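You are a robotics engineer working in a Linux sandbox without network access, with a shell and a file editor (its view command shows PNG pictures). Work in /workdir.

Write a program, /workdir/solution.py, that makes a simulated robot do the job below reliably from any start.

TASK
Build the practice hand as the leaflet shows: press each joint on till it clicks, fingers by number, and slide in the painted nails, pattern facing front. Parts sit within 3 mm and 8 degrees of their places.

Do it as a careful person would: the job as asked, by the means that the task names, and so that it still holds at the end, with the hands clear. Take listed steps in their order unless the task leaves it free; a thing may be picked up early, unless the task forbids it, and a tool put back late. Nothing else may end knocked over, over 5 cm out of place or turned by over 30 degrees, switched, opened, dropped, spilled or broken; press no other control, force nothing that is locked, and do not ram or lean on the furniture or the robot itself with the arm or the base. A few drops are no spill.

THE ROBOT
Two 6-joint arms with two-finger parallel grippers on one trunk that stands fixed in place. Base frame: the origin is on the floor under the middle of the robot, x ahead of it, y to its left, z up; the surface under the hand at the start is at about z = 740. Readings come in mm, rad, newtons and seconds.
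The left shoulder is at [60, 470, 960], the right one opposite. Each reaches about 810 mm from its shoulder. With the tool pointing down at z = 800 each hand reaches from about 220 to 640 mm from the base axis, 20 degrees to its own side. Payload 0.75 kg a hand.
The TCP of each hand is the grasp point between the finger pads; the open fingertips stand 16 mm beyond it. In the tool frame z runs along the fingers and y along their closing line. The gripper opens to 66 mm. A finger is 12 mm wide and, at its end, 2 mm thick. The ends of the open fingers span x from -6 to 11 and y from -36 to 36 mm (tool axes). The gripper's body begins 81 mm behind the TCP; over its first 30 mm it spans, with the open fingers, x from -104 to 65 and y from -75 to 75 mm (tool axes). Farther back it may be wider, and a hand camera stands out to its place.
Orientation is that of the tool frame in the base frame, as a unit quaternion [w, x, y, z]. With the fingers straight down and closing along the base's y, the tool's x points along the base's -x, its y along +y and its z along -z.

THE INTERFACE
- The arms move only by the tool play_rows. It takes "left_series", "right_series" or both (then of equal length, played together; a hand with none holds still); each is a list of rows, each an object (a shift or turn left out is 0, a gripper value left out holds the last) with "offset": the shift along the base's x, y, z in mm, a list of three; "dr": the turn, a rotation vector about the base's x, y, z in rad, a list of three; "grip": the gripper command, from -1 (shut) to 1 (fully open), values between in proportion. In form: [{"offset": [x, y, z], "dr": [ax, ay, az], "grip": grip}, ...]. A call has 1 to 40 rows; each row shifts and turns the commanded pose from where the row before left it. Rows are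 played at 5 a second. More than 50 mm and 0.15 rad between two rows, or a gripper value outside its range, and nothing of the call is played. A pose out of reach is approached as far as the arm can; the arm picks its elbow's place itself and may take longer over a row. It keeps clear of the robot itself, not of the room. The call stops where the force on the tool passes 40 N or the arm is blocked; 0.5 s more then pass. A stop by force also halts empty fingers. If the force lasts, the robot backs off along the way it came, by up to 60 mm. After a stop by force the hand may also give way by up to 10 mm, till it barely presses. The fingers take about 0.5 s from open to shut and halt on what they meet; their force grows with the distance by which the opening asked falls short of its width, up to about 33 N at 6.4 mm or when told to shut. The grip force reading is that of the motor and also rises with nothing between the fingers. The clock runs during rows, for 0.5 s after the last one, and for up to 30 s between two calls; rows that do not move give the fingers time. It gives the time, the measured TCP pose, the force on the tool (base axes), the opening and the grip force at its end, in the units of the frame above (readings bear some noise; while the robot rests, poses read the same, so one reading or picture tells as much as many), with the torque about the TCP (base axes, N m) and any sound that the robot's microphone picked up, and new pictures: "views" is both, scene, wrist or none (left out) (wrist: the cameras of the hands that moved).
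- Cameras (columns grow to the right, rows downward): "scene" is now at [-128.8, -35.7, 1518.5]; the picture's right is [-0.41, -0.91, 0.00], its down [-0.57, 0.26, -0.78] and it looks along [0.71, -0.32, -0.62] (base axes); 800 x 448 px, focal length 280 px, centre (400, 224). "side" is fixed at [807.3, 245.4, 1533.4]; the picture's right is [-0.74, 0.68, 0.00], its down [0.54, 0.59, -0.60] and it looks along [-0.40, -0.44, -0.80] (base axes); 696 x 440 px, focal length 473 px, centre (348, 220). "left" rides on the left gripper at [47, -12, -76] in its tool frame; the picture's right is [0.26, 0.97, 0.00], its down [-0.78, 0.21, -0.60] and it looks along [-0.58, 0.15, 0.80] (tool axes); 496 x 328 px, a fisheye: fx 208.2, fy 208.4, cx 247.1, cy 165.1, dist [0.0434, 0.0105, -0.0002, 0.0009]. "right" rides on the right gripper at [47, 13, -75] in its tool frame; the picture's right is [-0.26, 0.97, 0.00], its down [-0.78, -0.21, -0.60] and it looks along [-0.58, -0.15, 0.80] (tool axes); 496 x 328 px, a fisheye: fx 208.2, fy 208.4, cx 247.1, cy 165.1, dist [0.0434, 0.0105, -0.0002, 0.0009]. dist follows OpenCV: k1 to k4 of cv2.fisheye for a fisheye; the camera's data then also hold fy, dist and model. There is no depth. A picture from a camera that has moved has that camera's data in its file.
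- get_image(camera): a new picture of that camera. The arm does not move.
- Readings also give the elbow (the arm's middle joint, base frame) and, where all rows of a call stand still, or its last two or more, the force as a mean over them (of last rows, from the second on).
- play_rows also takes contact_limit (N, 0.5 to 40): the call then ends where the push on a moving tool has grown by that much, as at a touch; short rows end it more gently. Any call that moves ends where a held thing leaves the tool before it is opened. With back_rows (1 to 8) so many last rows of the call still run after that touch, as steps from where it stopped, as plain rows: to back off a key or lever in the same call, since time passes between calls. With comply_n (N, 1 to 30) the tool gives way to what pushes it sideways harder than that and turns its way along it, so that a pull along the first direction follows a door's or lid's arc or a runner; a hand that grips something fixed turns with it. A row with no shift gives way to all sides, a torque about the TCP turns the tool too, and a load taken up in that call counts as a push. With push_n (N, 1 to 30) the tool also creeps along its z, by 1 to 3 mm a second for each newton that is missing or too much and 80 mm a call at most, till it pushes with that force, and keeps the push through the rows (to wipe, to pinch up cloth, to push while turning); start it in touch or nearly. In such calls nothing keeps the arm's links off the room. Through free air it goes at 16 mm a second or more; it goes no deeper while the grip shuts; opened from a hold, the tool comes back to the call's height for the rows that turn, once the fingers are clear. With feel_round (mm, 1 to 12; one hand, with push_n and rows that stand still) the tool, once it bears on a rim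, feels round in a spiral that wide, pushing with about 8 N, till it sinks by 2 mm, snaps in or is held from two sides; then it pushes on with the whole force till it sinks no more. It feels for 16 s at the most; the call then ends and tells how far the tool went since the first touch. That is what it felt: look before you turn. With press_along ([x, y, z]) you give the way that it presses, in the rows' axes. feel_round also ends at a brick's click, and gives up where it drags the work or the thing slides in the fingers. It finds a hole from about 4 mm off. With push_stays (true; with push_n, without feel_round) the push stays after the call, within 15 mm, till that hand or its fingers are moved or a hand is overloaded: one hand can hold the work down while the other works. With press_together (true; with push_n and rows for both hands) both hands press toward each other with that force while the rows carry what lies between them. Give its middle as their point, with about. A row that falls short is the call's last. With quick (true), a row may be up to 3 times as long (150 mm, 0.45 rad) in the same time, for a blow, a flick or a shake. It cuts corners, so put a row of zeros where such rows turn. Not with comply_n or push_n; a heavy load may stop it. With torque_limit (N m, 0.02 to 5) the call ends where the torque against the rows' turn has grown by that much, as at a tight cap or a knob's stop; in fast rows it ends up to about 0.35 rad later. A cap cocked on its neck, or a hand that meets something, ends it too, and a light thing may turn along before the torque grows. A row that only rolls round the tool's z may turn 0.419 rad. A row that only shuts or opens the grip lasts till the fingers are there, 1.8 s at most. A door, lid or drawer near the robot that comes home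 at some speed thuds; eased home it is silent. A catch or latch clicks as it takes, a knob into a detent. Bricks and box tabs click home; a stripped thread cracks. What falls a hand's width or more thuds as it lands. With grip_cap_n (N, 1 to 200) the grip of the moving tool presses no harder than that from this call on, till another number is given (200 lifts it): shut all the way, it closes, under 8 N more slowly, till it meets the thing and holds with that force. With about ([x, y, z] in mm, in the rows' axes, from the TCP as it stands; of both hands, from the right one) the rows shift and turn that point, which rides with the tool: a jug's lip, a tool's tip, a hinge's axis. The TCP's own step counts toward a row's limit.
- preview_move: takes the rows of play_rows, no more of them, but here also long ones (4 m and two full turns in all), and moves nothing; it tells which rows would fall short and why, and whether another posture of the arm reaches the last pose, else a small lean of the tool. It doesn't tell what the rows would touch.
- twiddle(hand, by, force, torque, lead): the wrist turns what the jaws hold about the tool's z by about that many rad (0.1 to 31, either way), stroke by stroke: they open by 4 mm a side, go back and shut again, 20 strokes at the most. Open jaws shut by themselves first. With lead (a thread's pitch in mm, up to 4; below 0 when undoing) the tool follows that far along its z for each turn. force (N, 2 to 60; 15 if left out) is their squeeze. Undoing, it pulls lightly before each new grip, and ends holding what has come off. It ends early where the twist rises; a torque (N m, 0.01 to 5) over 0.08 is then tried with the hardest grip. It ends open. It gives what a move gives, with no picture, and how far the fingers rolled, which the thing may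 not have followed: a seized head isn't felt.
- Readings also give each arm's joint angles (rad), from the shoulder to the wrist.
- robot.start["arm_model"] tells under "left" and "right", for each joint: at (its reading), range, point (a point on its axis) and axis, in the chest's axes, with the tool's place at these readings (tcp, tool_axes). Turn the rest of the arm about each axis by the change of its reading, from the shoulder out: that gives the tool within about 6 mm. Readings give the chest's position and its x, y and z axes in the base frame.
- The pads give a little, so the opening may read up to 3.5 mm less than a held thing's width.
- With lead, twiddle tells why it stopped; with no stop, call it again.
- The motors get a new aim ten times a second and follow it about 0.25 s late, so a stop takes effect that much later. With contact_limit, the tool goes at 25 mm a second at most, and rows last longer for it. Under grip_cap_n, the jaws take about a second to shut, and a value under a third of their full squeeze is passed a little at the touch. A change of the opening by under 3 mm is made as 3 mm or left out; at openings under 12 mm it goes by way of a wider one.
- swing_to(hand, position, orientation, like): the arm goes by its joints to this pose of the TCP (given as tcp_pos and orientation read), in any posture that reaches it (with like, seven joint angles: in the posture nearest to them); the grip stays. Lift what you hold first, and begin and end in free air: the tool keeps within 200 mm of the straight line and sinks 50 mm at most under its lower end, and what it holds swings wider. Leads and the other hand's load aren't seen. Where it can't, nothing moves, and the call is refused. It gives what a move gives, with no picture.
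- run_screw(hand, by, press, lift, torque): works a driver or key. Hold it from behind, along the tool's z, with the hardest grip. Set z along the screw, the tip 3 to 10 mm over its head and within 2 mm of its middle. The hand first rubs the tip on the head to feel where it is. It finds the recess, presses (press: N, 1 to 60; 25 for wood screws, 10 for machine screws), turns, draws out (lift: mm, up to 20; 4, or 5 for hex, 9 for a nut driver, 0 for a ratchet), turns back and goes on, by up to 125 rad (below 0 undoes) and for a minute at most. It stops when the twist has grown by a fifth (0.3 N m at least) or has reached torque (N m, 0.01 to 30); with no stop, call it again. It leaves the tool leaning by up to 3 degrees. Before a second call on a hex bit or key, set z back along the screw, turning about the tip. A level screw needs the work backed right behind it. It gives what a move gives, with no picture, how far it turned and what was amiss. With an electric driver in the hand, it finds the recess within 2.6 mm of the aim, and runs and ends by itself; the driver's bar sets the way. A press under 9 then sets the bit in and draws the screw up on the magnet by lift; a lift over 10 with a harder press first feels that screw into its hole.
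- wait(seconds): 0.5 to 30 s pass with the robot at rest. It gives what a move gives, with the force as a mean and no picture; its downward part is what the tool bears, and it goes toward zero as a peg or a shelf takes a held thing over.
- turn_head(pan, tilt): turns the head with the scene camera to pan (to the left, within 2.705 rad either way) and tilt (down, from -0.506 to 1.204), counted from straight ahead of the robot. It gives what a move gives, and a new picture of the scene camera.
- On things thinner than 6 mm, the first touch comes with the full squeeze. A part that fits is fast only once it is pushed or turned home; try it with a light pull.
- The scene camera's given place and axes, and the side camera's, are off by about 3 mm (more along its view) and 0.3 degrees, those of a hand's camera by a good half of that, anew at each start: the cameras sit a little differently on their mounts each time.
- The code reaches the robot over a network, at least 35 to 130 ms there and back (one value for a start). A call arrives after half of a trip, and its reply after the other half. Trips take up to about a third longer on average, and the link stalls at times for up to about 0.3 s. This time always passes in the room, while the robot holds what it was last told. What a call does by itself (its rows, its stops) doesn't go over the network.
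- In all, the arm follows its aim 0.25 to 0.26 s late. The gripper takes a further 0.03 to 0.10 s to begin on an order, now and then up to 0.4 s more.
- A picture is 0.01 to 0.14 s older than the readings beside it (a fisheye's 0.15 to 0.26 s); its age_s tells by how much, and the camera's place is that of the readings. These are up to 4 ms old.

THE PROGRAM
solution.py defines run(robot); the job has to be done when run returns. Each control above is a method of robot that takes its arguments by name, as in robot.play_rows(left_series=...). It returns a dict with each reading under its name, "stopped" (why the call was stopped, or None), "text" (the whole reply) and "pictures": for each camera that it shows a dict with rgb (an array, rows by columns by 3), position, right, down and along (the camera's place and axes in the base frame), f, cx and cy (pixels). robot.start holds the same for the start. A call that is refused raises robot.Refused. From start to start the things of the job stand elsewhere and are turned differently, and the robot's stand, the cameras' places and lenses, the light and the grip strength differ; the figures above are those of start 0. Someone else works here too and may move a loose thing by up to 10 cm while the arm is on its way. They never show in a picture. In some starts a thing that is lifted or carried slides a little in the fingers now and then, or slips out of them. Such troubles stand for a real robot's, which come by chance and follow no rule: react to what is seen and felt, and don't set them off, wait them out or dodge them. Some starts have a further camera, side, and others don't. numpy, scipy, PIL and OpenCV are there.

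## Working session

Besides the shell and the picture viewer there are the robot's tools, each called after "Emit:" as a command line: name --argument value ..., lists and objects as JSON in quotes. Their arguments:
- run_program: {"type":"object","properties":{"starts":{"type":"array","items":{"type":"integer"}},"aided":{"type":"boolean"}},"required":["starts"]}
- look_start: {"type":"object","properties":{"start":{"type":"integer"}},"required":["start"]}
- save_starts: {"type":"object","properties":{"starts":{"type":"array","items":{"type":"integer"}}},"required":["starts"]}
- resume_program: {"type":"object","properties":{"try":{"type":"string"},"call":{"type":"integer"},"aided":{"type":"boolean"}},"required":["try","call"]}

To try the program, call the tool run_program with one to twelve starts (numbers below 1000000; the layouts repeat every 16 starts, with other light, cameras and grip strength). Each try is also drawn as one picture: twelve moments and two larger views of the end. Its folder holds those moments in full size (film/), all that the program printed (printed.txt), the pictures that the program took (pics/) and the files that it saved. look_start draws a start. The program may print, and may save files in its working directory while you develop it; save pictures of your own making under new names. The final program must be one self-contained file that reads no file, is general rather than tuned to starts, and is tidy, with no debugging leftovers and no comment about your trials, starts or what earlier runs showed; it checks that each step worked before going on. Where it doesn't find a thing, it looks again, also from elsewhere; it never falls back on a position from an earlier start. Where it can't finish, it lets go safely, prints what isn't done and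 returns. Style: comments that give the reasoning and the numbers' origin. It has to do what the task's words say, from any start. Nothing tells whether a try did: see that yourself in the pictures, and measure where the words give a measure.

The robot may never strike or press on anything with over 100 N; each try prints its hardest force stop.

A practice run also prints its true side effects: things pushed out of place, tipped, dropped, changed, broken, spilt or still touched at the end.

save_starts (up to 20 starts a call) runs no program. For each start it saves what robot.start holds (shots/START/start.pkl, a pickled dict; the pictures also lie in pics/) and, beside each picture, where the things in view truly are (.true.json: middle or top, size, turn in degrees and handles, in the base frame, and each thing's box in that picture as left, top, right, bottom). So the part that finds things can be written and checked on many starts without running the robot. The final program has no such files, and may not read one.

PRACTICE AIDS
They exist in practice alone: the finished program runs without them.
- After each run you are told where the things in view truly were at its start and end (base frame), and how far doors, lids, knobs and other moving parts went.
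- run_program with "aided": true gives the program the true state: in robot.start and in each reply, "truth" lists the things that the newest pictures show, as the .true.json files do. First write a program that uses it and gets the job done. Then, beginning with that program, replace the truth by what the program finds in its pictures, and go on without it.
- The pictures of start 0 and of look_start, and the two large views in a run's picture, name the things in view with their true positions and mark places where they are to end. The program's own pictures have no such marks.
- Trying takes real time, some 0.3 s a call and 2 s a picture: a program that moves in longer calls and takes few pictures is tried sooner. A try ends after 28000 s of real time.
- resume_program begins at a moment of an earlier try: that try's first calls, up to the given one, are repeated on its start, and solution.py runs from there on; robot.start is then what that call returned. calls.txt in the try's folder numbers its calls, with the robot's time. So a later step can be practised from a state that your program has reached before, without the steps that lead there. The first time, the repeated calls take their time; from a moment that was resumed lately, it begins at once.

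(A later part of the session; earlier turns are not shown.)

```bash
cd /workdir && ls && wc -l src/*.py && cat src/a_math.py src/b_shapes.py
```

```text
dev
pics
runs
shots
solution.py
src
start0
tools
v
   147 src/a_math.py
   221 src/b_shapes.py
   259 src/c_vision.py
   256 src/d_arm.py
   130 src/e_clearance.py
   229 src/f_parts.py
   230 src/g_finding.py
   173 src/h_bench.py
   151 src/i_scout.py
   273 src/j_hands.py
   148 src/k_job.py
  2217 total
import functools
import itertools

import cv2
import numpy as np
from scipy.linalg import block_diag
from scipy.spatial.transform import Rotation

# ---------------------------------------------------------------- poses
# A pose is a 4 x 4 matrix in mm; the helpers also take stacks of them.

X, Y, Z = 0, 1, 2
UP = np.array([0., 0., 1.])
rad = np.radians
norm = np.linalg.norm


def turn(axis, angle):
    angle = np.asarray(angle, float)
    pose = np.zeros(angle.shape + (4, 4))
    i, j = (axis + 1) % 3, (axis + 2) % 3
    pose[..., 3, 3] = pose[..., axis, axis] = 1
    pose[..., i, i] = pose[..., j, j] = np.cos(angle)
    pose[..., j, i] = np.sin(angle)
    pose[..., i, j] = -np.sin(angle)
    return pose


def shift(x=0., y=0., z=0.):
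    place = np.stack(np.broadcast_arrays(x, y, z), -1)
    pose = np.tile(np.eye(4), place.shape[:-1] + (1, 1))
    pose[..., :3, 3] = place
    return pose


def inv(pose):
    back = pose.copy()
    back[..., :3, :3] = np.swapaxes(pose[..., :3, :3], -1, -2)
    back[..., :3, 3:] = -back[..., :3, :3] @ pose[..., :3, 3:]
    return back


def apply(pose, points):
    return np.asarray(points) @ pose[:3, :3].T + pose[:3, 3]


def apply_each(poses, point):
    return poses[:, :3, :3] @ point + poses[:, :3, 3]


def unit(vectors):
    return vectors / (norm(vectors, axis=-1, keepdims=True) + 1e-12)


def twist(six):
    """The pose made of a shift and a rotation vector."""
    pose = shift(*six[:3])
    pose[:3, :3] = Rotation.from_rotvec(six[3:]).as_matrix()
    return pose


def untwist(pose):
    return np.concatenate([pose[..., :3, 3], Rotation.from_matrix(pose[..., :3, :3]).as_rotvec()], -1)


def step_between(a, b):
    """Shift and turn from pose a to pose b, in the axes that both are given in."""
    return np.r_[b[:3, 3] - a[:3, 3], untwist(b @ inv(a))[3:]]


def stepped(pose, six):
    moved = twist(np.r_[0, 0, 0, six[3:]]) @ pose
    moved[:3, 3] = pose[:3, 3] + six[:3]
    return moved


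def leaning(azimuth, tilt, roll=0.):
    """Tool turned from straight down by tilt toward azimuth; at roll 0 its camera is on the low side."""
    return turn(Z, rad(azimuth)) @ turn(Y, np.pi - rad(tilt)) @ turn(Z, rad(roll))


def grid(*axes):
    """All combinations of the given values, one flat array for each axis."""
    return [a.ravel() for a in np.meshgrid(*axes, indexing='ij')]


# ---------------------------------------------------------------- kinematics
# Link lengths and limits are those of robot.start["arm_model"]; the left arm
# is the right one with joints 1, 4 and 6 counted the other way round.

SIDE = {'right': 1, 'left': -1}
UPPER_ARM, FOREARM, HAND, ELBOW_KINK = 305.9, 300.0, 199.6, 0.1957
# Limits for planning: joint 3 stops 0.3 rad short of a straight elbow and joint 5
# 0.3 rad short of a straight wrist, where rows could flip the posture.
LOWEST = np.array([-1.5, -1.5, ELBOW_KINK + 0.3, -2.4, 0.3, -2.85])
HIGHEST = np.array([2.2, 1.19, 2.8, 2.4, 2.1, 2.85])


def shoulder(hand):
    return np.array([60., -470. * SIDE[hand], 960.])


def links(hand, q):
    """Poses of shoulder, elbow, wrist and tool for joint angles q."""
    q = np.moveaxis(np.asarray(q, float), -1, 0)
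    side = SIDE[hand]
    base = shift(*shoulder(hand)) @ turn(Z, side * q[0])
    elbow = base @ turn(Y, q[1] + ELBOW_KINK) @ shift(z=UPPER_ARM)
    wrist = elbow @ turn(Y, q[2] - ELBOW_KINK) @ shift(z=FOREARM) @ turn(Z, side * q[3])
    return base, elbow, wrist, wrist @ turn(Y, q[4]) @ turn(Z, side * q[5]) @ shift(z=HAND)


def forward(hand, q):
    return links(hand, q)[3]


def inverse(hand, pose, longest=UPPER_ARM + FOREARM):
    """Joint angles with the elbow up and the wrist bent; the wrist stops short at longest from the shoulder."""
    side = SIDE[hand]
    wrist = pose[..., :3, 3] - HAND * pose[..., :3, 2] - shoulder(hand)
    span = np.minimum(norm(wrist, axis=-1), longest)
    azimuth = np.arctan2(wrist[..., Y], wrist[..., X])
    pitch = np.arccos(unit(wrist)[..., Z])

    def corner(near, far):
        return np.arccos(np.clip((near ** 2 + span ** 2 - far ** 2) / (2 * near * span), -1, 1))

    upper, lower = pitch - corner(UPPER_ARM, FOREARM), pitch + corner(FOREARM, UPPER_ARM)
    rest = turn(Y, -lower) @ turn(Z, -azimuth) @ pose
    return np.stack([side * azimuth, upper - ELBOW_KINK, lower - upper + ELBOW_KINK,
                     side * np.arctan2(rest[..., 1, 2], rest[..., 0, 2]),
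                     np.arccos(np.clip(rest[..., 2, 2], -1, 1)),
                     side * np.arctan2(rest[..., 2, 1], -rest[..., 2, 0])], -1)


def spare(q):
    """How far (rad) the nearest joint is from its planning limit."""
    return np.minimum(q - LOWEST, HIGHEST - q).min(-1)


def jacobian(hand, q, point=(0, 0, 0)):
    """Shift and turn, in base axes, of a point of the tool for each joint."""
    base, elbow, wrist, tool = links(hand, q)
    side = SIDE[hand]
    axes = np.array([side * UP, base[:3, Y], base[:3, Y], side * wrist[:3, Z], wrist[:3, Y], side * tool[:3, Z]])
    pivots = np.array([m[:3, 3] for m in (base, base, elbow, wrist, wrist, wrist)])
    return np.c_[np.cross(axes, apply(tool, point) - pivots), axes].T


# ---------------------------------------------------------------- shapes

# Typical colours of the surfaces. They only decide which colour difference marks an edge.
PAINT = {'skin': (200, 150, 118), 'white': (205, 203, 200), 'board': (72, 84, 92), 'table': (145, 145, 150),
         'black': (55, 53, 55), 'steel': (105, 108, 112), 'green': (110, 150, 110), 'hole': (30, 25, 22),
         'robot': (32, 32, 33), 'room': (170, 168, 168), 'grey': (165, 167, 170), 'orange': (190, 80, 45),
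         'blue': (75, 135, 185), 'pink': (190, 85, 135), 'purple': (90, 45, 135)}
INK = {name: i for i, name in enumerate(PAINT)}


class Solid:
    """A convex solid lofted through rings of equally many points."""

    def __init__(self, rings, paint, ends=(True, True), drawn=True):
        rings = np.array(rings, float)
        self.rings, self.paint, self.drawn = rings, INK[paint], drawn
        self.points = rings.reshape(-1, 3)
        self.middle = (self.points.min(0) + self.points.max(0)) / 2
        self.radius = norm(self.points - self.middle, axis=1).max()
        ahead = np.roll(rings, -1, 1)
        caps = [np.cross(rings[i] - rings[i].mean(0), ahead[i] - rings[i].mean(0)).sum(0) for i in (0, -1)]
        normals = unit(np.vstack([np.cross(ahead[1:] - rings[:-1], rings[1:] - ahead[:-1]).reshape(-1, 3),
                                  -caps[0], caps[1]]))
        self.normals = normals * np.sign(normals[-1] @ (rings[-1].mean(0) - rings[0].mean(0)))
        self.offsets = (self.points @ self.normals.T).max(0)
        # An edge is two points and the two faces that meet there. An end that
        # merges into another solid has no rim.
        corner = np.arange(len(self.points)).reshape(rings.shape[:2])
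        face = corner[:-1]
        cap = np.full((1, rings.shape[1]), face.size)
        around = np.stack([corner, np.roll(corner, -1, 1), np.vstack([cap, face]), np.vstack([face, cap + 1])], -1)
        along = np.stack([corner[:-1], corner[1:], np.roll(face, 1, 1), face], -1)
        around = around[(0 if ends[0] else 1):(None if ends[1] else -1)]
        self.edges = np.vstack([around.reshape(-1, 4), along.reshape(-1, 4)])

    def outline(self, eye):
        """The edges between a face that looks at the eye and one that looks away."""
        facing = self.normals @ eye > self.offsets
        return self.edges[(facing[self.edges[:, 2]] != facing[self.edges[:, 3]]) & self.drawn, :2]

    def hit(self, eye, rays):
        """How far each ray goes till it enters the solid."""
        depth = np.full(len(rays), np.inf)
        to_middle = self.middle - eye
        ahead = rays @ to_middle
        near = np.nonzero((to_middle @ to_middle - ahead ** 2 < self.radius ** 2) & (ahead > -self.radius))[0]
        if len(near):
            slope = rays[near] @ self.normals.T
            entering = slope <= -1e-9
            cut = (self.offsets - self.normals @ eye) / np.where(entering, slope, np.maximum(slope, 1e-9))
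            first, last = np.where(entering, cut, -np.inf).max(1), np.where(entering, np.inf, cut).min(1)
            depth[near] = np.where((first < last) & (first > 0), first, np.inf)
        return depth

    def distance(self, points):
        """A lower bound of each point's distance; below 0 inside."""
        return (points @ self.normals.T - self.offsets).max(-1)

    def cloud(self, pitch):
        """Points on the surface, about pitch apart."""
        rings = np.concatenate([self.rings[:1].mean(1, keepdims=True) + 0 * self.rings[:1], self.rings,
                                self.rings[-1:].mean(1, keepdims=True) + 0 * self.rings[:1]])
        for _ in range(2):
            rings = np.concatenate([np.linspace(a, b, int(norm(b - a, axis=1).max() / pitch) + 2)
                                    for a, b in zip(rings, rings[1:])])
            rings = np.swapaxes(np.concatenate([rings, rings[:, :1]], 1), 0, 1)
        points = rings.reshape(-1, 3)
        return points[np.unique(np.round(points / pitch), axis=0, return_index=True)[1]]


class Mark:
    """A patch of another colour on a surface; its corners go anticlockwise, seen from outside."""

    def __init__(self, points, normal, inner, outer, closed=True):
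        self.points = np.array(points, float)
        self.normal = np.broadcast_to(np.array(normal, float), self.points.shape)
        self.inner, self.outer = INK[inner], INK[outer]
        corner = np.arange(len(self.points))
        self.edges = np.c_[corner, np.roll(corner, -1)][:None if closed else -1]

    def outline(self, eye):
        return self.edges[((unit(eye - self.points) * self.normal).sum(1) > 0.25)[self.edges[:, 0]]]


class Frame:
    """Something with a pose in its parent's axes and, mostly, shapes."""

    def __init__(self, pose, parent=None, shapes=()):
        self.pose, self.parent, self.shapes = pose, parent, list(shapes)
        self.solids = [shape for shape in self.shapes if isinstance(shape, Solid)]
        self.clouds = {}
        self.home = None    # the pose that it keeps near to, once it is fast on its parent

    def cloud(self, pitch):
        """Points on its solids, leaving out those as large as the board."""
        if pitch not in self.clouds:
            self.clouds[pitch] = np.vstack([solid.cloud(pitch) for solid in self.solids if solid.radius < 250])
        return self.clouds[pitch]

    def world(self):
        return self.pose if self.parent is None else self.parent.world() @ self.pose

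    def chain(self):
        return [self] + (self.parent.chain() if self.parent else [])

    def attach(self, parent):
        """Rides with another parent from now on, without moving."""
        pose = self.world()
        self.pose, self.parent = (pose if parent is None else inv(parent.world()) @ pose), parent


def oval(width, depth, z, power=2., x=0., count=24):
    angle = (np.arange(count) + 0.5) * 2 * np.pi / count
    ring = np.c_[np.cos(angle), np.sin(angle)]
    # The corners stand out a little, so that the polygon is as wide as the oval on average.
    ring = np.sign(ring) * np.abs(ring) ** (2 / power) * [width / 2, depth / 2] / np.cos(np.pi / count) ** 0.66
    return np.c_[ring + [x, 0], np.full(count, z)]


def dovetail(front, back, depth, z, x=0., y=0., inset=0.):
    """The keyed cross-section of all pegs and holes: wide side to the front."""
    a, b, d = front / 2 - 1.3 * inset, back / 2 - 0.75 * inset, depth / 2 - inset
    return np.array([[-a, -d, z], [a, -d, z], [b, d, z], [-b, d, z]]) + [x, y, 0]


def oblong(x0, x1, y0, y1, z):
    return [[x0, y0, z], [x1, y0, z], [x1, y1, z], [x0, y1, z]]


def block(x0, x1, y0, y1, z0, z1, paint, drawn=True):
    return Solid([oblong(x0, x1, y0, y1, z0), oblong(x0, x1, y0, y1, z1)], paint, drawn=drawn)


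# The kit. Each part's origin is the middle of its foot, with z up and y to the back.
# The sizes are those of the product, measured in close pictures of its parts.
COLOUR = {1: 'grey', 2: 'orange', 3: 'blue', 4: 'pink', 5: 'purple'}    # of label and nail, from the leaflet
FINGER_LENGTH = {1: 27.8, 2: 43.7, 3: 52.5, 4: 47.7, 5: 34.6}           # without the peg
PALM_SEAT = {1: (-73.2, 0., 52.1), **{n: ((n - 3.5) * 25.5, 0., 85.1) for n in (2, 3, 4, 5)}}
PEG_HEIGHT, BOARD_THICKNESS = 9., 8.
HOLDERS = [(110. + 40 * k, y, 0.) for y in (-68., -5.) for k in range(5)]
RACK_SLOTS = [(110. + 40 * k, 62., 2.) for k in range(5)]


def peg(x, z):
    return Solid([dovetail(9, 5.1, 6.4, z + up, x, 0, inset) for up, inset in ((0, 0), (7.2, 0), (PEG_HEIGHT, 0.9))], 'white')


def board_shapes():
    holders = [Solid([dovetail(7.8, 3.9, 5.1, z, x, y) for z in (2.5, 6.1)], 'white', ends=(False, True))
               for x, y, _ in HOLDERS]
    holders.append(block(-178.4, -162.4, 40, 50, 0, 10, 'white', drawn=False))    # the palm's
    return [block(-900, 900, -500, 600, -30, -BOARD_THICKNESS, 'table', drawn=False),
            block(-299.1, 299.1, -104.8, 104.3, -BOARD_THICKNESS, 0, 'board'),
            block(93.2, 287, 53.1, 73, 0, 11.6, 'white')] + holders


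def stand_shapes():
    return [Solid([oval(d, d, z, count=48) for d, z in ((114.5, 0), (114.5, 15.1), (109.6, 17))], 'black'),
            Solid([dovetail(23.2, 12, 10.5, z, inset=inset) for z, inset in ((17, 0), (58, 0), (60, 1.5))], 'steel')]


def cuff_shapes():
    rings = [oval(57.1 - inset, 41.3 - inset, z, 2.24, count=36) for z, inset in ((0, 1.8), (1.8, 0), (20, 0), (21.7, 1.8))]
    return [Solid(rings, 'green'), Mark(dovetail(25.2, 16.3, 12.5, 21.7), UP, 'hole', 'green')]


def label(x, y, z, radius, n, bend=1e4):
    """The numbered dot on a front that curves back with the radius bend."""
    angle = np.arange(20) * np.pi / 10
    round_by = radius * np.cos(angle) / bend
    points = np.c_[x + bend * np.sin(round_by), y + bend * (1 - np.cos(round_by)), z + radius * np.sin(angle)]
    return Mark(points, np.c_[np.sin(round_by), -np.cos(round_by), 0 * angle], COLOUR[n] if n > 1 else 'white', 'skin')


def palm_shapes():
    rings = [oval(*ring, count=32) for ring in (
        (54, 36.9, 0, 2), (56.2, 37.3, 11.4, 2), (91, 31.6, 41.3, 3.6), (100.6, 27, 62.4, 4.4),
        (102.6, 25.2, 81.7, 4.4), (99.7, 21.4, 85.1, 4.4))]
    ball = [oval(32.1, 29.4, 21.8, x=-33.9), oval(21.6, 20.5, 38.4, x=-67), oval(20.7, 19.8, 52.1, x=-73.2)]
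    return ([Solid(rings[1:], 'skin', ends=(False, True)), Solid(rings[:2], 'skin', ends=(True, False)),
             Solid(ball, 'skin', ends=(False, True)), label(-62.2, -13.6, 38.2, 5.9, 1)]
            + [peg(x, z) for x, _, z in PALM_SEAT.values()]
            + [label(PALM_SEAT[n][0], -13.8, 74.6, 5.9, n) for n in (2, 3, 4, 5)])


def socket():
    return Mark(dovetail(11.3, 7, 7.6, 0)[::-1], -UP, 'hole', 'skin')


def finger_shapes(n):
    length = FINGER_LENGTH[n]
    return [Solid([oval(18.7, 18, 0, 2.15), oval(17.9, 16.8, length, 2.15)], 'skin'), peg(0, length), socket(),
            label(0, -8.8, 0.54 * length, 6, n, bend=9.)]


def tip_shapes():
    def behind_bed(width, depth, y, z):
        """The part of an oval that lies behind the nail bed, which is flat at y = -2."""
        start = -np.arcsin(((2 + y) / (depth / 2)) ** (2.7 / 2))
        angle = np.linspace(start, np.pi - start, 15)
        ring = np.c_[np.cos(angle), np.sin(angle)]
        return np.c_[np.sign(ring) * np.abs(ring) ** (2 / 2.7) * [width / 2, depth / 2] + [0, y], np.full(15, z)]

    return [Solid([oval(*ring, 2.7) for ring in ((17.2, 16.9, 0), (17.8, 17.5, 11), (18.4, 17.5, 23.4))], 'skin'),
            Solid([behind_bed(*ring) for ring in ((18.4, 17.5, 0, 23.4), (17, 16.4, 0, 29), (13.7, 12.4, 0.3, 33),
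                                                  (8.6, 6.9, 0.6, 35.3))], 'skin', ends=(False, True)), socket(),
            Mark(np.roll(oblong(-7.1, 7.1, -6.2, -3.5, 23.4), 1, 0), (0, -0.6, 0.8), 'hole', 'skin', False)]


def nail_shapes(n):
    arc = [(-1, 1.2), (-1, 0.5), (-0.5, -0.8), (0, -1.1), (0.5, -0.8), (1, 0.5), (1, 1.2)]
    return [Solid([[[x * w / 2, y, z] for x, y in arc] for w, z in ((6, 0), (9.8, 1.5), (12, 5), (12, 24), (9.7, 37.6))], COLOUR[n])]


def jaw_shapes(side):
    """A jaw is a pointed wedge; its pad lies at y = 0. The sizes are from its silhouettes."""
    rings = [oblong(x0, x1, 0, side * thick, z) for z, x0, x1, thick in (
        (-81, -28, 29, 29), (-52, -28, 29, 27), (-15, -15, 17, 14), (5, -5.5, 11, 5.8), (16, 0.5, 7.5, 2))]
    return [Solid(rings[:3], 'robot', drawn=False), Solid(rings[2:], 'robot', drawn=False)]
```

```bash
cd /workdir && cat src/c_vision.py
```

```text
# ---------------------------------------------------------------- fitting shapes to pictures

def edge_probes():
    """For each pair of paints, the mix of R, G and B that rises from the second to the first.

    Hue is used where it differs, as shadows leave it alone. Where neither hue nor
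    brightness differs much, the edge's sign is open and it counts for little.
    """
    colours = np.array(list(PAINT.values()), float)
    bright = colours.mean(1)
    hue = colours / bright[:, None]
    by_hue = hue[:, None] - hue[None]
    by_light = np.log(bright[:, None] / bright[None])
    coloured = norm(by_hue, axis=2) > 0.25
    vague = ~coloured & (np.abs(by_light) <= 0.3)
    return np.where(coloured[..., None], unit(by_hue), np.where(vague, 1, np.sign(by_light))[..., None] / 3), vague


PROBE, VAGUE = edge_probes()
GAMMA = 1.4    # undoes enough of the tone curve that bright things measure no wider than they are


def camera_pose(picture):
    u, _, v = np.linalg.svd(np.c_[picture['right'], picture['down'], picture['along']])
    pose = shift(*picture['position'])
    pose[:3, :3] = u @ v
    return pose


class View:
    """A picture, the frame of its camera and the bodies that are expected in it."""

    def __init__(self, picture, frame, bodies):
        self.image = picture['rgb'].astype(np.float32)
        self.frame, self.bodies = frame, list(bodies)
        self.focal = np.array([picture['f'], picture.get('fy', picture['f'])])
        self.centre = np.array([picture['cx'], picture['cy']])
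        self.fisheye = picture.get('dist')

    def bend(self, angle):
        return np.polyval(np.r_[self.fisheye[::-1], 1], angle ** 2)

    def project(self, points):
        """Pixels of points that are given in the camera's axes."""
        if self.fisheye is None:
            return self.centre + self.focal * points[:, :2] / np.maximum(points[:, 2:], 1)
        aside = np.hypot(points[:, X], points[:, Y]) + 1e-9
        angle = np.arctan2(aside, points[:, Z])
        return self.centre + self.focal * points[:, :2] * (angle * self.bend(angle) / aside)[:, None]

    def pixels(self, points):
        return self.project(apply(inv(self.frame.world()), points))

    def rays(self, pixels):
        flat = (pixels - self.centre) / self.focal
        if self.fisheye is None:
            return unit(np.c_[flat, np.ones(len(flat))])
        angle = radius = norm(flat, axis=1) + 1e-9
        for _ in range(6):
            angle = radius / self.bend(angle)
        return np.c_[flat * (np.sin(angle) / radius)[:, None], np.cos(angle)]

    def inside(self, pixels, margin=4):
        within = ((pixels > margin) & (pixels < np.array(self.image.shape[1::-1]) - 1 - margin)).all(1)
        # The fisheye's picture is black outside a circle of 235 px.
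        return within if self.fisheye is None else within & (norm(pixels - self.centre, axis=1) < 235 - margin)

    def cast(self, rays, bodies=None):
        """Depth, paint and body number of what each ray meets first."""
        camera = self.frame.world()
        depth, paint, owner = np.full(len(rays), 1e4), np.full(len(rays), INK['room']), np.full(len(rays), -1)
        for number, body in enumerate(self.bodies if bodies is None else bodies):
            local = inv(body.world()) @ camera
            turned = rays @ local[:3, :3].T
            for solid in body.solids:
                reach = solid.hit(local[:3, 3], turned)
                nearer = reach < depth
                depth[nearer], paint[nearer], owner[nearer] = reach[nearer], solid.paint, number
        return depth, paint, owner

    def outline(self, bodies, gap=3.):
        """Points some px apart on the visible edges of bodies, with normals and the paints on both sides."""
        found = []
        for number, body in enumerate(bodies):
            seen = inv(self.frame.world()) @ body.world()
            eye = inv(seen)[:3, 3]
            for shape in body.shapes:
                edges = shape.outline(eye)
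                if not len(edges):
                    continue
                start, end = shape.points[edges[:, 0]], shape.points[edges[:, 1]]
                length = self.focal[0] * np.arccos(np.clip((unit(start - eye) * unit(end - eye)).sum(1), -1, 1))
                length = np.minimum(length, np.sqrt(60 * length))    # long straight edges need few points
                run = np.r_[0, np.cumsum(length)]
                pitch = np.clip(run[-1] / 16, 1, gap)
                at = np.arange(pitch / 2, run[-1], pitch)
                edge = np.searchsorted(run, at) - 1
                local = start[edge] + (end - start)[edge] * ((at - run[edge]) / length[edge])[:, None]
                paints = (shape.inner, shape.outer) if isinstance(shape, Mark) else (-1, -1)
                found.append((local, apply(seen, local), unit((end - start)[edge]) @ seen[:3, :3].T,
                              np.tile([number, self.bodies.index(body), *paints], (len(at), 1))))
        if not found:
            return None
        local, point, tangent, tag = map(np.concatenate, zip(*found))
        keep = self.inside(self.project(point)) & (point[:, Z] > 10) & (norm(point, axis=1) > 30)
        local, point, tangent, tag = local[keep], point[keep], tangent[keep], tag[keep]
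        pixel, distance = self.project(point), norm(point, axis=1)
        normal = unit(self.project(point + 0.01 * tangent) - pixel)[:, ::-1] * [1, -1]
        rays = np.vstack([unit(point), self.rays(pixel + 1.2 * normal), self.rays(pixel - 1.2 * normal)])
        depth, paint, owner = (a.reshape(3, -1) for a in self.cast(rays))
        mark = tag[:, 2] >= 0
        inner, outer = np.where(mark, tag[:, 2], paint[1]), np.where(mark, tag[:, 3], paint[2])
        keep = depth[0] > distance - np.where(mark, 1.5, 0.3)
        # Leave out what grazes something in front, and edges between equal paints.
        in_front = (owner[1:] != tag[:, 1]) & (depth[1:] < distance - 6)
        keep &= ~(in_front & (paint[1:] != INK['table']) & (paint[1:] != INK['board'])).any(0)
        keep &= (inner != outer) | (np.abs(depth[1] - depth[2]) > 12) & (inner == INK['skin'])
        if not keep.any():
            return None
        own = owner[1:] == tag[:, 1]
        outward = np.where(own[0] == own[1], np.sign(depth[1] - depth[2]), own[1] * 2 - 1) * ~mark
        found = {'local': local, 'pixel': pixel, 'normal': normal, 'body': tag[:, 0], 'outward': outward,
                 'doubt': np.hypot(1, 0.4 * self.focal[0] / distance),    # the shapes are true to about 0.2 mm
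                 'probe': PROBE[inner, outer], 'vague': VAGUE[inner, outer]}
        return {name: values[keep] for name, values in found.items()}

    def find_edges(self, outline, reach):
        """Offset along each normal (px) of the best edge within reach, and how much it counts."""
        offsets = np.arange(-reach - 1.5, reach + 1.6, 0.5)
        normal = outline['normal'][:, None]
        across = outline['pixel'][:, None] + normal * offsets[:, None]
        colour = sum(cv2.remap(self.image, (across + k * normal[..., ::-1] * [1, -1]).astype(np.float32), None,
                               cv2.INTER_CUBIC, borderMode=cv2.BORDER_REPLICATE) for k in (-1, 0, 1)) / 3
        level = np.maximum(colour.mean((1, 2)), 1)[:, None]
        colour = np.maximum(colour, 1) ** GAMMA
        signal = (colour * outline['probe'][:, None]).sum(2) / colour.mean((1, 2))[:, None]
        slope = (signal[:, 4:] + signal[:, 3:-1] - signal[:, 1:-3] - signal[:, :-4]) / (2 * GAMMA) * level / (level + 25)
        slope = np.where(outline['vague'][:, None], np.abs(slope), slope)
        middle, offsets = slope[:, 1:-1], offsets[3:-3]
        peak = (middle >= slope[:, :-2]) & (middle > slope[:, 2:])
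        score = peak * np.minimum(middle, 0.15 + 0.2 * middle) * np.exp(-0.5 * (offsets / reach) ** 2)
        best = score.argmax(1)
        before, top, after = (slope[np.arange(len(best)), best + k] for k in range(3))
        weight = np.clip((top - 0.025) / 0.06, 0, 1) * (score.max(1) > 0) * np.where(outline['vague'], 0.3, 1)
        offset = offsets[best] + 0.25 * (before - after) / np.minimum(before - 2 * top + after, -1e-9)
        return np.where(weight > 0, offset, 0), weight

    def best_shift(self, outline, reach):
        """The shift of the whole outline (px) that lays it on the most edges."""
        stride = 2 if reach > 12 else 1
        image = cv2.GaussianBlur(self.image, (0, 0), 0.6 + 0.6 * stride)
        level = cv2.blur(image.mean(2), (7, 7))[..., None] + 25
        slopes = np.dstack([cv2.Sobel(image, cv2.CV_32F, *d) / level for d in ((1, 0), (0, 1))]) * (1 + stride) / 6
        slopes = np.pad(slopes, ((reach, reach), (reach, reach), (0, 0)))
        steps = np.arange(-reach, reach + 1, stride)
        votes = np.zeros((len(steps), len(steps)))
        sure = ~outline['vague']
        for (u, v), normal, probe in zip(np.round(outline['pixel'][sure]).astype(int), outline['normal'][sure],
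                                         outline['probe'][sure]):
            window = slopes[v:v + 2 * reach + 1:stride, u:u + 2 * reach + 1:stride]
            votes += np.clip(window @ np.outer(normal, probe).ravel(), -0.05, 0.12)
        votes -= 0.1 * max(votes.max(), 1e-6) * (steps ** 2 + steps[:, None] ** 2) / reach ** 2
        row, column = np.unravel_index(votes.argmax(), votes.shape)
        return steps[[column, row]]

    def equations(self, outline, bodies, goal, frames):
        """How each outline point moves with each frame's pose and each body's swelling; how far its goal is (px)."""
        camera = self.frame.world()
        placed = np.array([body.world() for body in bodies])[outline['body']]
        world = np.einsum('nij,nj->ni', placed[:, :3, :3], outline['local']) + placed[:, :3, 3]
        point = apply(inv(camera), world)
        pixel, normal = self.project(point), outline['normal']
        slope = np.stack([((self.project(point + 0.01 * e) - pixel) * normal).sum(1) / 0.01 for e in np.eye(3)], 1)
        slope = slope @ camera[:3, :3].T
        columns = []
        for frame in frames:
            sign = np.array([(frame in body.chain()) - (frame in self.frame.chain()) for body in bodies])
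            pose = frame.world()
            columns.append(np.c_[slope @ pose[:3, :3], np.cross(world - pose[:3, 3], slope) @ pose[:3, :3]]
                           * sign[outline['body'], None])
        columns.append(np.eye(len(bodies))[outline['body']] * outline['outward'][:, None])
        return np.hstack(columns), ((goal - pixel) * normal).sum(1)


def spread(mm, degrees, axes=np.eye(4)):
    """Inverse covariance of a pose that is known to so many mm and degrees (one number or one for each axis).

    With axes, the pose itself, the numbers count in its parent's axes instead of its own.
    """
    turned = np.kron(np.eye(2), axes[:3, :3])
    return turned.T @ np.diag(1 / np.r_[np.broadcast_to(mm, 3), rad(np.broadcast_to(degrees, 3))] ** 2) @ turned


def in_jaws(pose):
    """What is known of a part's pose in the jaws; it can't move across them."""
    return spread((1.5, 0.5, 1.5), (4, 5, 4), pose)


def sliding(mm, degrees):
    """What is known of a thing that may have slid and turned so far on a level top."""
    return spread((mm, mm, 0.02), (0.02, 0.02, degrees))


class Fit:
    """Moves frames till the outlines of bodies lie on the edges in the views.

    free gives each frame that may move the inverse covariance of its present pose, or of its home. Blur
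    makes a body look some 0.3 px wider or narrower; that is fitted too, or it would pass for distance.
    """

    def __init__(self, views, bodies, free, reaches=(5, 3, 2), search=0):
        self.frames, self.bodies = list(free), list(bodies)
        before = [frame.pose if frame.home is None else frame.home for frame in self.frames]
        prior = block_diag(*free.values(), np.eye(len(bodies)) / 0.3 ** 2)
        self.swelling = np.zeros(len(bodies))
        for stage, reach in enumerate(reaches):
            matches = []
            for view in views:
                outline = view.outline(self.bodies)
                if outline:
                    if search and not stage:
                        outline['pixel'] += view.best_shift(outline, search)
                    offset, weight = view.find_edges(outline, reach)
                    matches.append((view, outline, outline['pixel'] + outline['normal'] * offset[:, None], weight))
            for k in range(5):
                self.normal = prior.copy()
                pull = -prior @ np.concatenate([untwist(inv(b) @ f.pose) for b, f in zip(before, self.frames)]
                                               + [self.swelling])
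                scale = max(0.45, 0.3 * reach * 0.7 ** k)    # px; wider misses count less and less
                self.hits, self.tried = np.zeros((2, len(self.bodies)))
                for view, outline, goal, weight in matches:
                    slopes, miss = view.equations(outline, self.bodies, goal, self.frames)
                    miss -= self.swelling[outline['body']] * outline['outward']
                    doubt = scale * outline['doubt']
                    trust = weight / (2 * doubt) ** 2 / (1 + (miss / doubt) ** 2 * bool(k or stage))
                    self.normal += (slopes.T * trust) @ slopes
                    pull += slopes.T @ (trust * miss)
                    sure = ~outline['vague']
                    np.add.at(self.tried, outline['body'], sure)
                    np.add.at(self.hits, outline['body'], sure & (weight > 0) & (np.abs(miss) < 0.8 * outline['doubt']))
                change = np.linalg.solve(self.normal, pull)
                self.swelling += change[6 * len(free):]
                for frame, six in zip(self.frames, change[:6 * len(free)].reshape(-1, 6)):
                    frame.pose = frame.pose @ twist(six)

    def share(self, body=None):
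        """The part of a body's outline (or of all) that lies on edges."""
        pick = slice(None) if body is None else self.bodies.index(body)
        return np.sum(self.hits[pick]) / max(np.sum(self.tried[pick]), 1)

    def merit(self):
        """For comparing guesses: the outline that is found less that which isn't."""
        return 2 * self.hits.sum() - self.tried.sum()

    def information(self, frame):
        i = 6 * self.frames.index(frame)
        return np.linalg.inv(np.linalg.inv(self.normal)[i:i + 6, i:i + 6])
```

```bash
cd /workdir && cat src/d_arm.py
```

```text
# ---------------------------------------------------------------- one arm

OPEN = 66.
# Dead band of each joint (rad): how far its aim has to turn back before it follows. These
# lie at the low end of the measured bands, since too much would overshoot. Joint 2 carries
# the arm, so its band is given for a reach of 500 mm and grows with the reach.
BAND = np.array([9, 21, 13, 3.5, 3, 10]) / 1000
# Stiffness of the joints (N mm a rad), from pressing on the table.
STIFFNESS = np.array([240, 240, 240, 150, 150, 150]) * 1000.
STILL = [np.zeros(6)] * 3    # after three such rows the arm is within 0.2 mm of its rest
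# What the calibration may find: joint offsets, sag of joints 2, 3 and 5, the
# shoulder's shift and turn, and the camera's shift and turn on its mount.
TOLERANCES = np.r_[0.03, 0.03, 0.03, 0.08, 0.04, 0.04, 0.015, 0.015, 0.015, 6, 6, 6, 0.008, 0.008, 0.002,
                   1.5, 1.5, 1.5, 0.004, 0.004, 0.004]


class Trouble(Exception):
    """A step that didn't work out; it may be tried anew."""


class Stopped(Trouble):
    """The robot ended a move early."""


class Arm:
    """Moves an arm in true coordinates, which its camera teaches it."""

    def __init__(self, robot, hand):
        self.robot, self.hand = robot, hand
        self.slack = np.zeros(6)          # where each aim stands in its dead band, from -0.5 to 0.5
        self.aim = None                   # the joints' aims, while the tool bears on something
        self.bands = BAND.copy()
        self.errors = np.zeros(len(TOLERANCES))
        self.sightings = []
        self.correction = np.eye(4)       # what the last picture showed beyond the calibration
        self.tool = Frame(np.eye(4))
        self.camera = Frame(np.eye(4), self.tool)
        self.jaws = [Frame(np.eye(4), self.tool, jaw_shapes(side)) for side in (1, -1)]
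        self.casts = []
        self.clicked = False
        self.take(robot.start)
        self.mount = inv(self.read) @ camera_pose(robot.start['pictures'][hand])
        self.camera.pose = self.mount

    def take(self, reply):
        """Takes over the readings of a reply."""
        w, x, y, z = reply[self.hand + '_orientation']
        self.read = shift(*reply[self.hand + '_tcp_pos'])
        self.read[:3, :3] = Rotation.from_quat([x, y, z, w]).as_matrix()
        self.q = np.delete(reply[self.hand + '_joint angles'], 2)
        self.width = reply[self.hand + '_gripper_width']
        self.force = np.array(reply[self.hand + '_wrist_force'])
        self.reply = reply
        self.tool.pose = self.correction @ self.modelled(self.q, self.read, self.errors)
        for jaw, side in zip(self.jaws, (1, -1)):
            jaw.pose = shift(y=side * self.width / 2)

    # Calibration

    def joint_errors(self, q, errors):
        """True minus read joint angles; the sag follows each link's lever."""
        upper, lower = np.sin(q[..., 1] + ELBOW_KINK), np.sin(q[..., 1] + q[..., 2])
        wrist = np.sin(q[..., 1] + q[..., 2] + q[..., 4] * np.cos(q[..., 3]))
        none = 0 * upper
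        return errors[:6] + np.stack([none, errors[6] * (upper + 0.6 * lower - 1.3), errors[7] * (lower - 0.9), none,
                                      errors[8] * (wrist - 0.5), none], -1)

    def base_error(self, errors):
        at = shift(*shoulder(self.hand))
        return at @ twist(errors[9:15]) @ inv(at)

    def modelled(self, q, read, errors):
        true = forward(self.hand, q + self.joint_errors(q, errors))
        return self.base_error(errors) @ true @ inv(forward(self.hand, q)) @ read

    def pose_at(self, q):
        """The true pose of the tool at these joint readings."""
        return self.base_error(self.errors) @ forward(self.hand, q + self.joint_errors(q, self.errors))

    def joints_for(self, pose, *longest):
        """The joint readings at which the tool truly has this pose."""
        true = inverse(self.hand, inv(self.base_error(self.errors)) @ pose, *longest)
        return true - self.joint_errors(true, self.errors)

    def learn(self, information):
        """Adds the pose in which a picture showed the camera to the calibration."""
        seen = self.camera.world()
        # The calibration leaves about 0.5 mm and 0.2 degrees, however sharp a picture is.
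        floor = np.linalg.inv(spread(0.5, 0.2))
        weight = np.linalg.cholesky(np.linalg.inv(np.linalg.inv(information) + floor)).T
        self.sightings = [s for s in self.sightings if norm(s[0] - self.q) > 0.15][-60:]
        self.sightings.append((self.q, self.read, inv(seen @ inv(self.camera.pose)), self.camera.pose, weight))
        q, read, back, mount, weights = map(np.array, zip(*self.sightings))

        def misses(errors):
            off = back @ self.modelled(q, read, errors) @ self.mount @ twist(errors[15:]) @ inv(mount)
            return np.einsum('nij,nj->ni', weights, untwist(off))

        for _ in range(3 if len(q) < 10 else 1):
            miss = misses(self.errors)
            slopes = np.stack([(misses(self.errors + 0.01 * e) - miss) / 0.01 for e in np.diag(TOLERANCES)], -1)
            trust = 1 / (1 + (miss ** 2).sum(1) / 30 * (len(q) > 4))
            normal = np.einsum('nia,n,nib->ab', slopes, trust, slopes) + np.eye(len(TOLERANCES))
            pull = np.einsum('nia,n,ni->a', slopes, trust, miss) + self.errors / TOLERANCES
            self.errors = self.errors - TOLERANCES * np.linalg.solve(normal, pull)
        self.uncertainty = np.linalg.inv(normal)
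        self.camera.pose = self.mount @ twist(self.errors[15:])
        self.tool.pose = seen @ inv(self.camera.pose)
        self.believe()

    def believe(self):
        """Keeps the tool's pose as pictures have just shown it for the moves near here."""
        self.correction = self.tool.pose @ inv(self.modelled(self.q, self.read, self.errors))

    # Motion

    def at(self, point):
        return apply(self.tool.pose, point)

    def band(self, q):
        reach = norm((forward(self.hand, q)[:3, 3] - shoulder(self.hand))[:2])
        return self.bands * [1, reach / 500, 1, 1, 1, 1]

    def play(self, steps, opening=None, **options):
        """Plays rows of shift and turn."""
        if self.aim is not None:
            self.aim = inverse(self.hand, functools.reduce(stepped, steps, forward(self.hand, self.aim)))
        rows = [{'offset': np.round(s[:3], 3).tolist(), 'dr': np.round(s[3:], 5).tolist()} for s in steps]
        if opening is not None:    # the jaws get 0.4 s before the arm moves
            rows = [{'grip': float(np.clip(2 * opening / OPEN - 1, -1, 1))}, {'offset': [0, 0, 0]}] + rows
        for first in range(0, len(rows), 40):
            reply = self.robot.play_rows(**{self.hand + '_series': rows[first:first + 40]}, **options)
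            self.take(reply)
            self.clicked |= any(line.startswith('heard') and ('snap' in line or 'click' in line)
                                for line in reply['text'].split('\n'))
            if reply['stopped'] or 'out of reach' in reply['text']:
                self.slack, self.aim = np.zeros(6), None
                raise Stopped('the %s hand was stopped: %s' % (self.hand, reply['stopped'] or 'out of reach'))

    def follow(self, path, pace=1., **options):
        """Goes along straight lines in joint space through the given joint angles."""
        if not len(path):
            return
        aims, now, self.aim = [self.q + self.slack * self.band(self.q)], self.q, None
        for q in path:
            band = self.band(q)
            slack = np.clip(self.slack + 6 * (q - now) / band, -0.5, 0.5)
            aims += [aims[-1] + (slack - self.slack) * band + 0.02 * (q - now), q + slack * band]
            now, self.slack = q, slack
        fine = np.concatenate([np.linspace(a, b, 30)[:-1] for a, b in zip(aims, aims[1:])] + [aims[-1:]])
        poses = forward(self.hand, fine)
        # A row may be 50 mm and 0.15 rad long; the joints, too, are kept to small steps.
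        cost = np.max([norm(np.diff(poses[:, :3, 3], axis=0), axis=1) / 44,
                       norm(untwist(poses[1:] @ inv(poses[:-1]))[:, 3:], axis=1) / 0.13,
                       np.abs(np.diff(fine, axis=0)).max(1) / 0.16], 0) / pace
        run = np.r_[0, np.cumsum(cost + 1e-9)]
        # The first and last rows are half as long, to start and stop softly.
        count = int(run[-1]) + 2
        at = np.r_[0, (np.arange(count - 1) + 0.5) / (count - 1), 1] * run[-1]
        poses = forward(self.hand, np.stack([np.interp(at, run, column) for column in fine.T], 1))
        # The farther the arm reaches, the lower it hangs: 0.038 mm a mm, measured.
        poses[:, Z, 3] += 0.038 * norm((poses[:, :3, 3] - shoulder(self.hand))[:, :2], axis=1)
        if np.abs(now - self.q).max() > 0.4:
            self.correction = np.eye(4)    # it only holds near the posture of its picture
        self.play([step_between(a, b) for a, b in zip(poses, poses[1:])] + STILL, **options)

    def line_to(self, pose):
        """Joint angles along a straight line from the tool to a true pose."""
        step = step_between(self.tool.pose, pose)
        count = int(max(norm(step[:3]) / 15, norm(step[3:]) / 0.1)) + 1
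        path = self.joints_for(np.array([stepped(self.tool.pose, step * k / count) for k in range(count + 1)]))
        return path[1:] - path[0] + self.q

    def glide(self, pose, pace=0.4, **options):
        self.follow(self.line_to(pose), pace, **options)

    def command_for(self, by, point):
        """The shift to ask for so that a point of the tool shifts by so much, and each joint's share of it.

        The aim isn't turned for this: turns come out some 5 mrad off, shifts don't.
        """
        slopes, band = jacobian(self.hand, self.q, point), self.band(self.q)
        joints_per_mm = np.linalg.inv(slopes)[:, :3]
        step = np.array(by, float)
        for _ in range(400):
            asked = joints_per_mm @ step
            lost = np.clip(asked, (-0.5 - self.slack) * band, (0.5 - self.slack) * band)
            step += 0.3 * (by - slopes[:3] @ (asked - lost))
        return step, asked - lost, lost / band

    def nudge(self, by, point=(0, 0, 0)):
        """Shifts a point of the tool, allowing for the joints' dead bands; returns what adapt learns from."""
        step, turned, taken_up = self.command_for(by, point)
        before, count = self.q, int(norm(step) / 6) + 1
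        self.slack = self.slack + taken_up
        self.play([np.r_[step / count, 0, 0, 0]] * count + STILL)
        return turned, self.q - before, taken_up

    def adapt(self, meant, turned, taken_up):
        """Learns from how far the three large joints turned in a nudge through free air."""
        way = np.sign(meant) * [1, 1, 1, 0, 0, 0]
        # One that hasn't stirred is still short of its band's end; one that turned back shows the band's width.
        stuck = (np.abs(turned) < 0.0005) & (np.abs(meant) > 0.0007)
        self.slack = self.slack - 0.15 * way * stuck
        wider = (0.4 * (meant - turned) * way + 0.12 * self.bands * np.abs(way) * stuck) * (np.abs(taken_up) > 0.8)
        self.bands = np.clip(self.bands + wider, 0.7 * BAND, 1.6 * BAND)

    def lower(self, point, place, within, shares=(0.3, 0.35, 0.45, 0.55, 1)):
        """Brings a point of the tool down to a true place in free air, mending its sideways miss on the way.

        Joint 2 has the widest dead band, and going down in steps never turns it back.
        """
        for attempt in range(2):
            if attempt:
                self.nudge(place - self.at(point) + 11 * UP, point)
            for share in shares:
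                miss = place - self.at(point)
                if share == 1 and miss[Z] > -0.5 and norm(miss[:2]) < within:
                    break
                self.adapt(*self.nudge([miss[X], miss[Y], min(share * miss[Z], -0.8)], point))
            if norm((place - self.at(point))[:2]) < 1.5 * within:
                break

    def brace(self):
        """From here on the tool may be held up by something, so its aim is kept track of."""
        self.aim, self.anchor = self.q + self.slack * self.band(self.q), self.read

    def bear(self, point, force):
        """Presses a point of the tool with a force on what it touches.

        The joints are springs of about 2 mm a newton in all, so the aim lies far beyond the tool. Each
        gets the lag that its share of the force takes; a plain shift would press askew by 35 degrees.
        """
        if self.aim is None:
            self.brace()
        slopes = jacobian(self.hand, self.q, point)
        self.slack = np.clip(600 * np.linalg.solve(slopes, np.r_[unit(force), 0, 0, 0]), -0.5, 0.5)
        # The tool stays where the work has pushed it, but not turned: a part is a hinge between the pads.
        rest = self.q + np.linalg.solve(slopes, np.r_[0, 0, 0, step_between(self.read, self.anchor)[3:]])
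        aim = rest + self.slack * self.band(self.q) + force @ slopes[:3] / STIFFNESS
        poses = forward(self.hand, np.linspace(self.aim, aim, int(np.abs(aim - self.aim).max() / 0.012) + 2))
        self.play([step_between(a, b) for a, b in zip(poses, poses[1:])] + STILL)

    def ease(self, point):
        self.bear(point, np.zeros(3))
        self.aim = None

    def grip(self, opening):
        self.play(STILL[:2], opening)

    def picture(self):
        """A picture at rest: the fisheye's are up to 0.26 s old, so the arm first stands still for a row."""
        self.play(STILL[:1], views='wrist')
        return self.reply['pictures'][self.hand]
```

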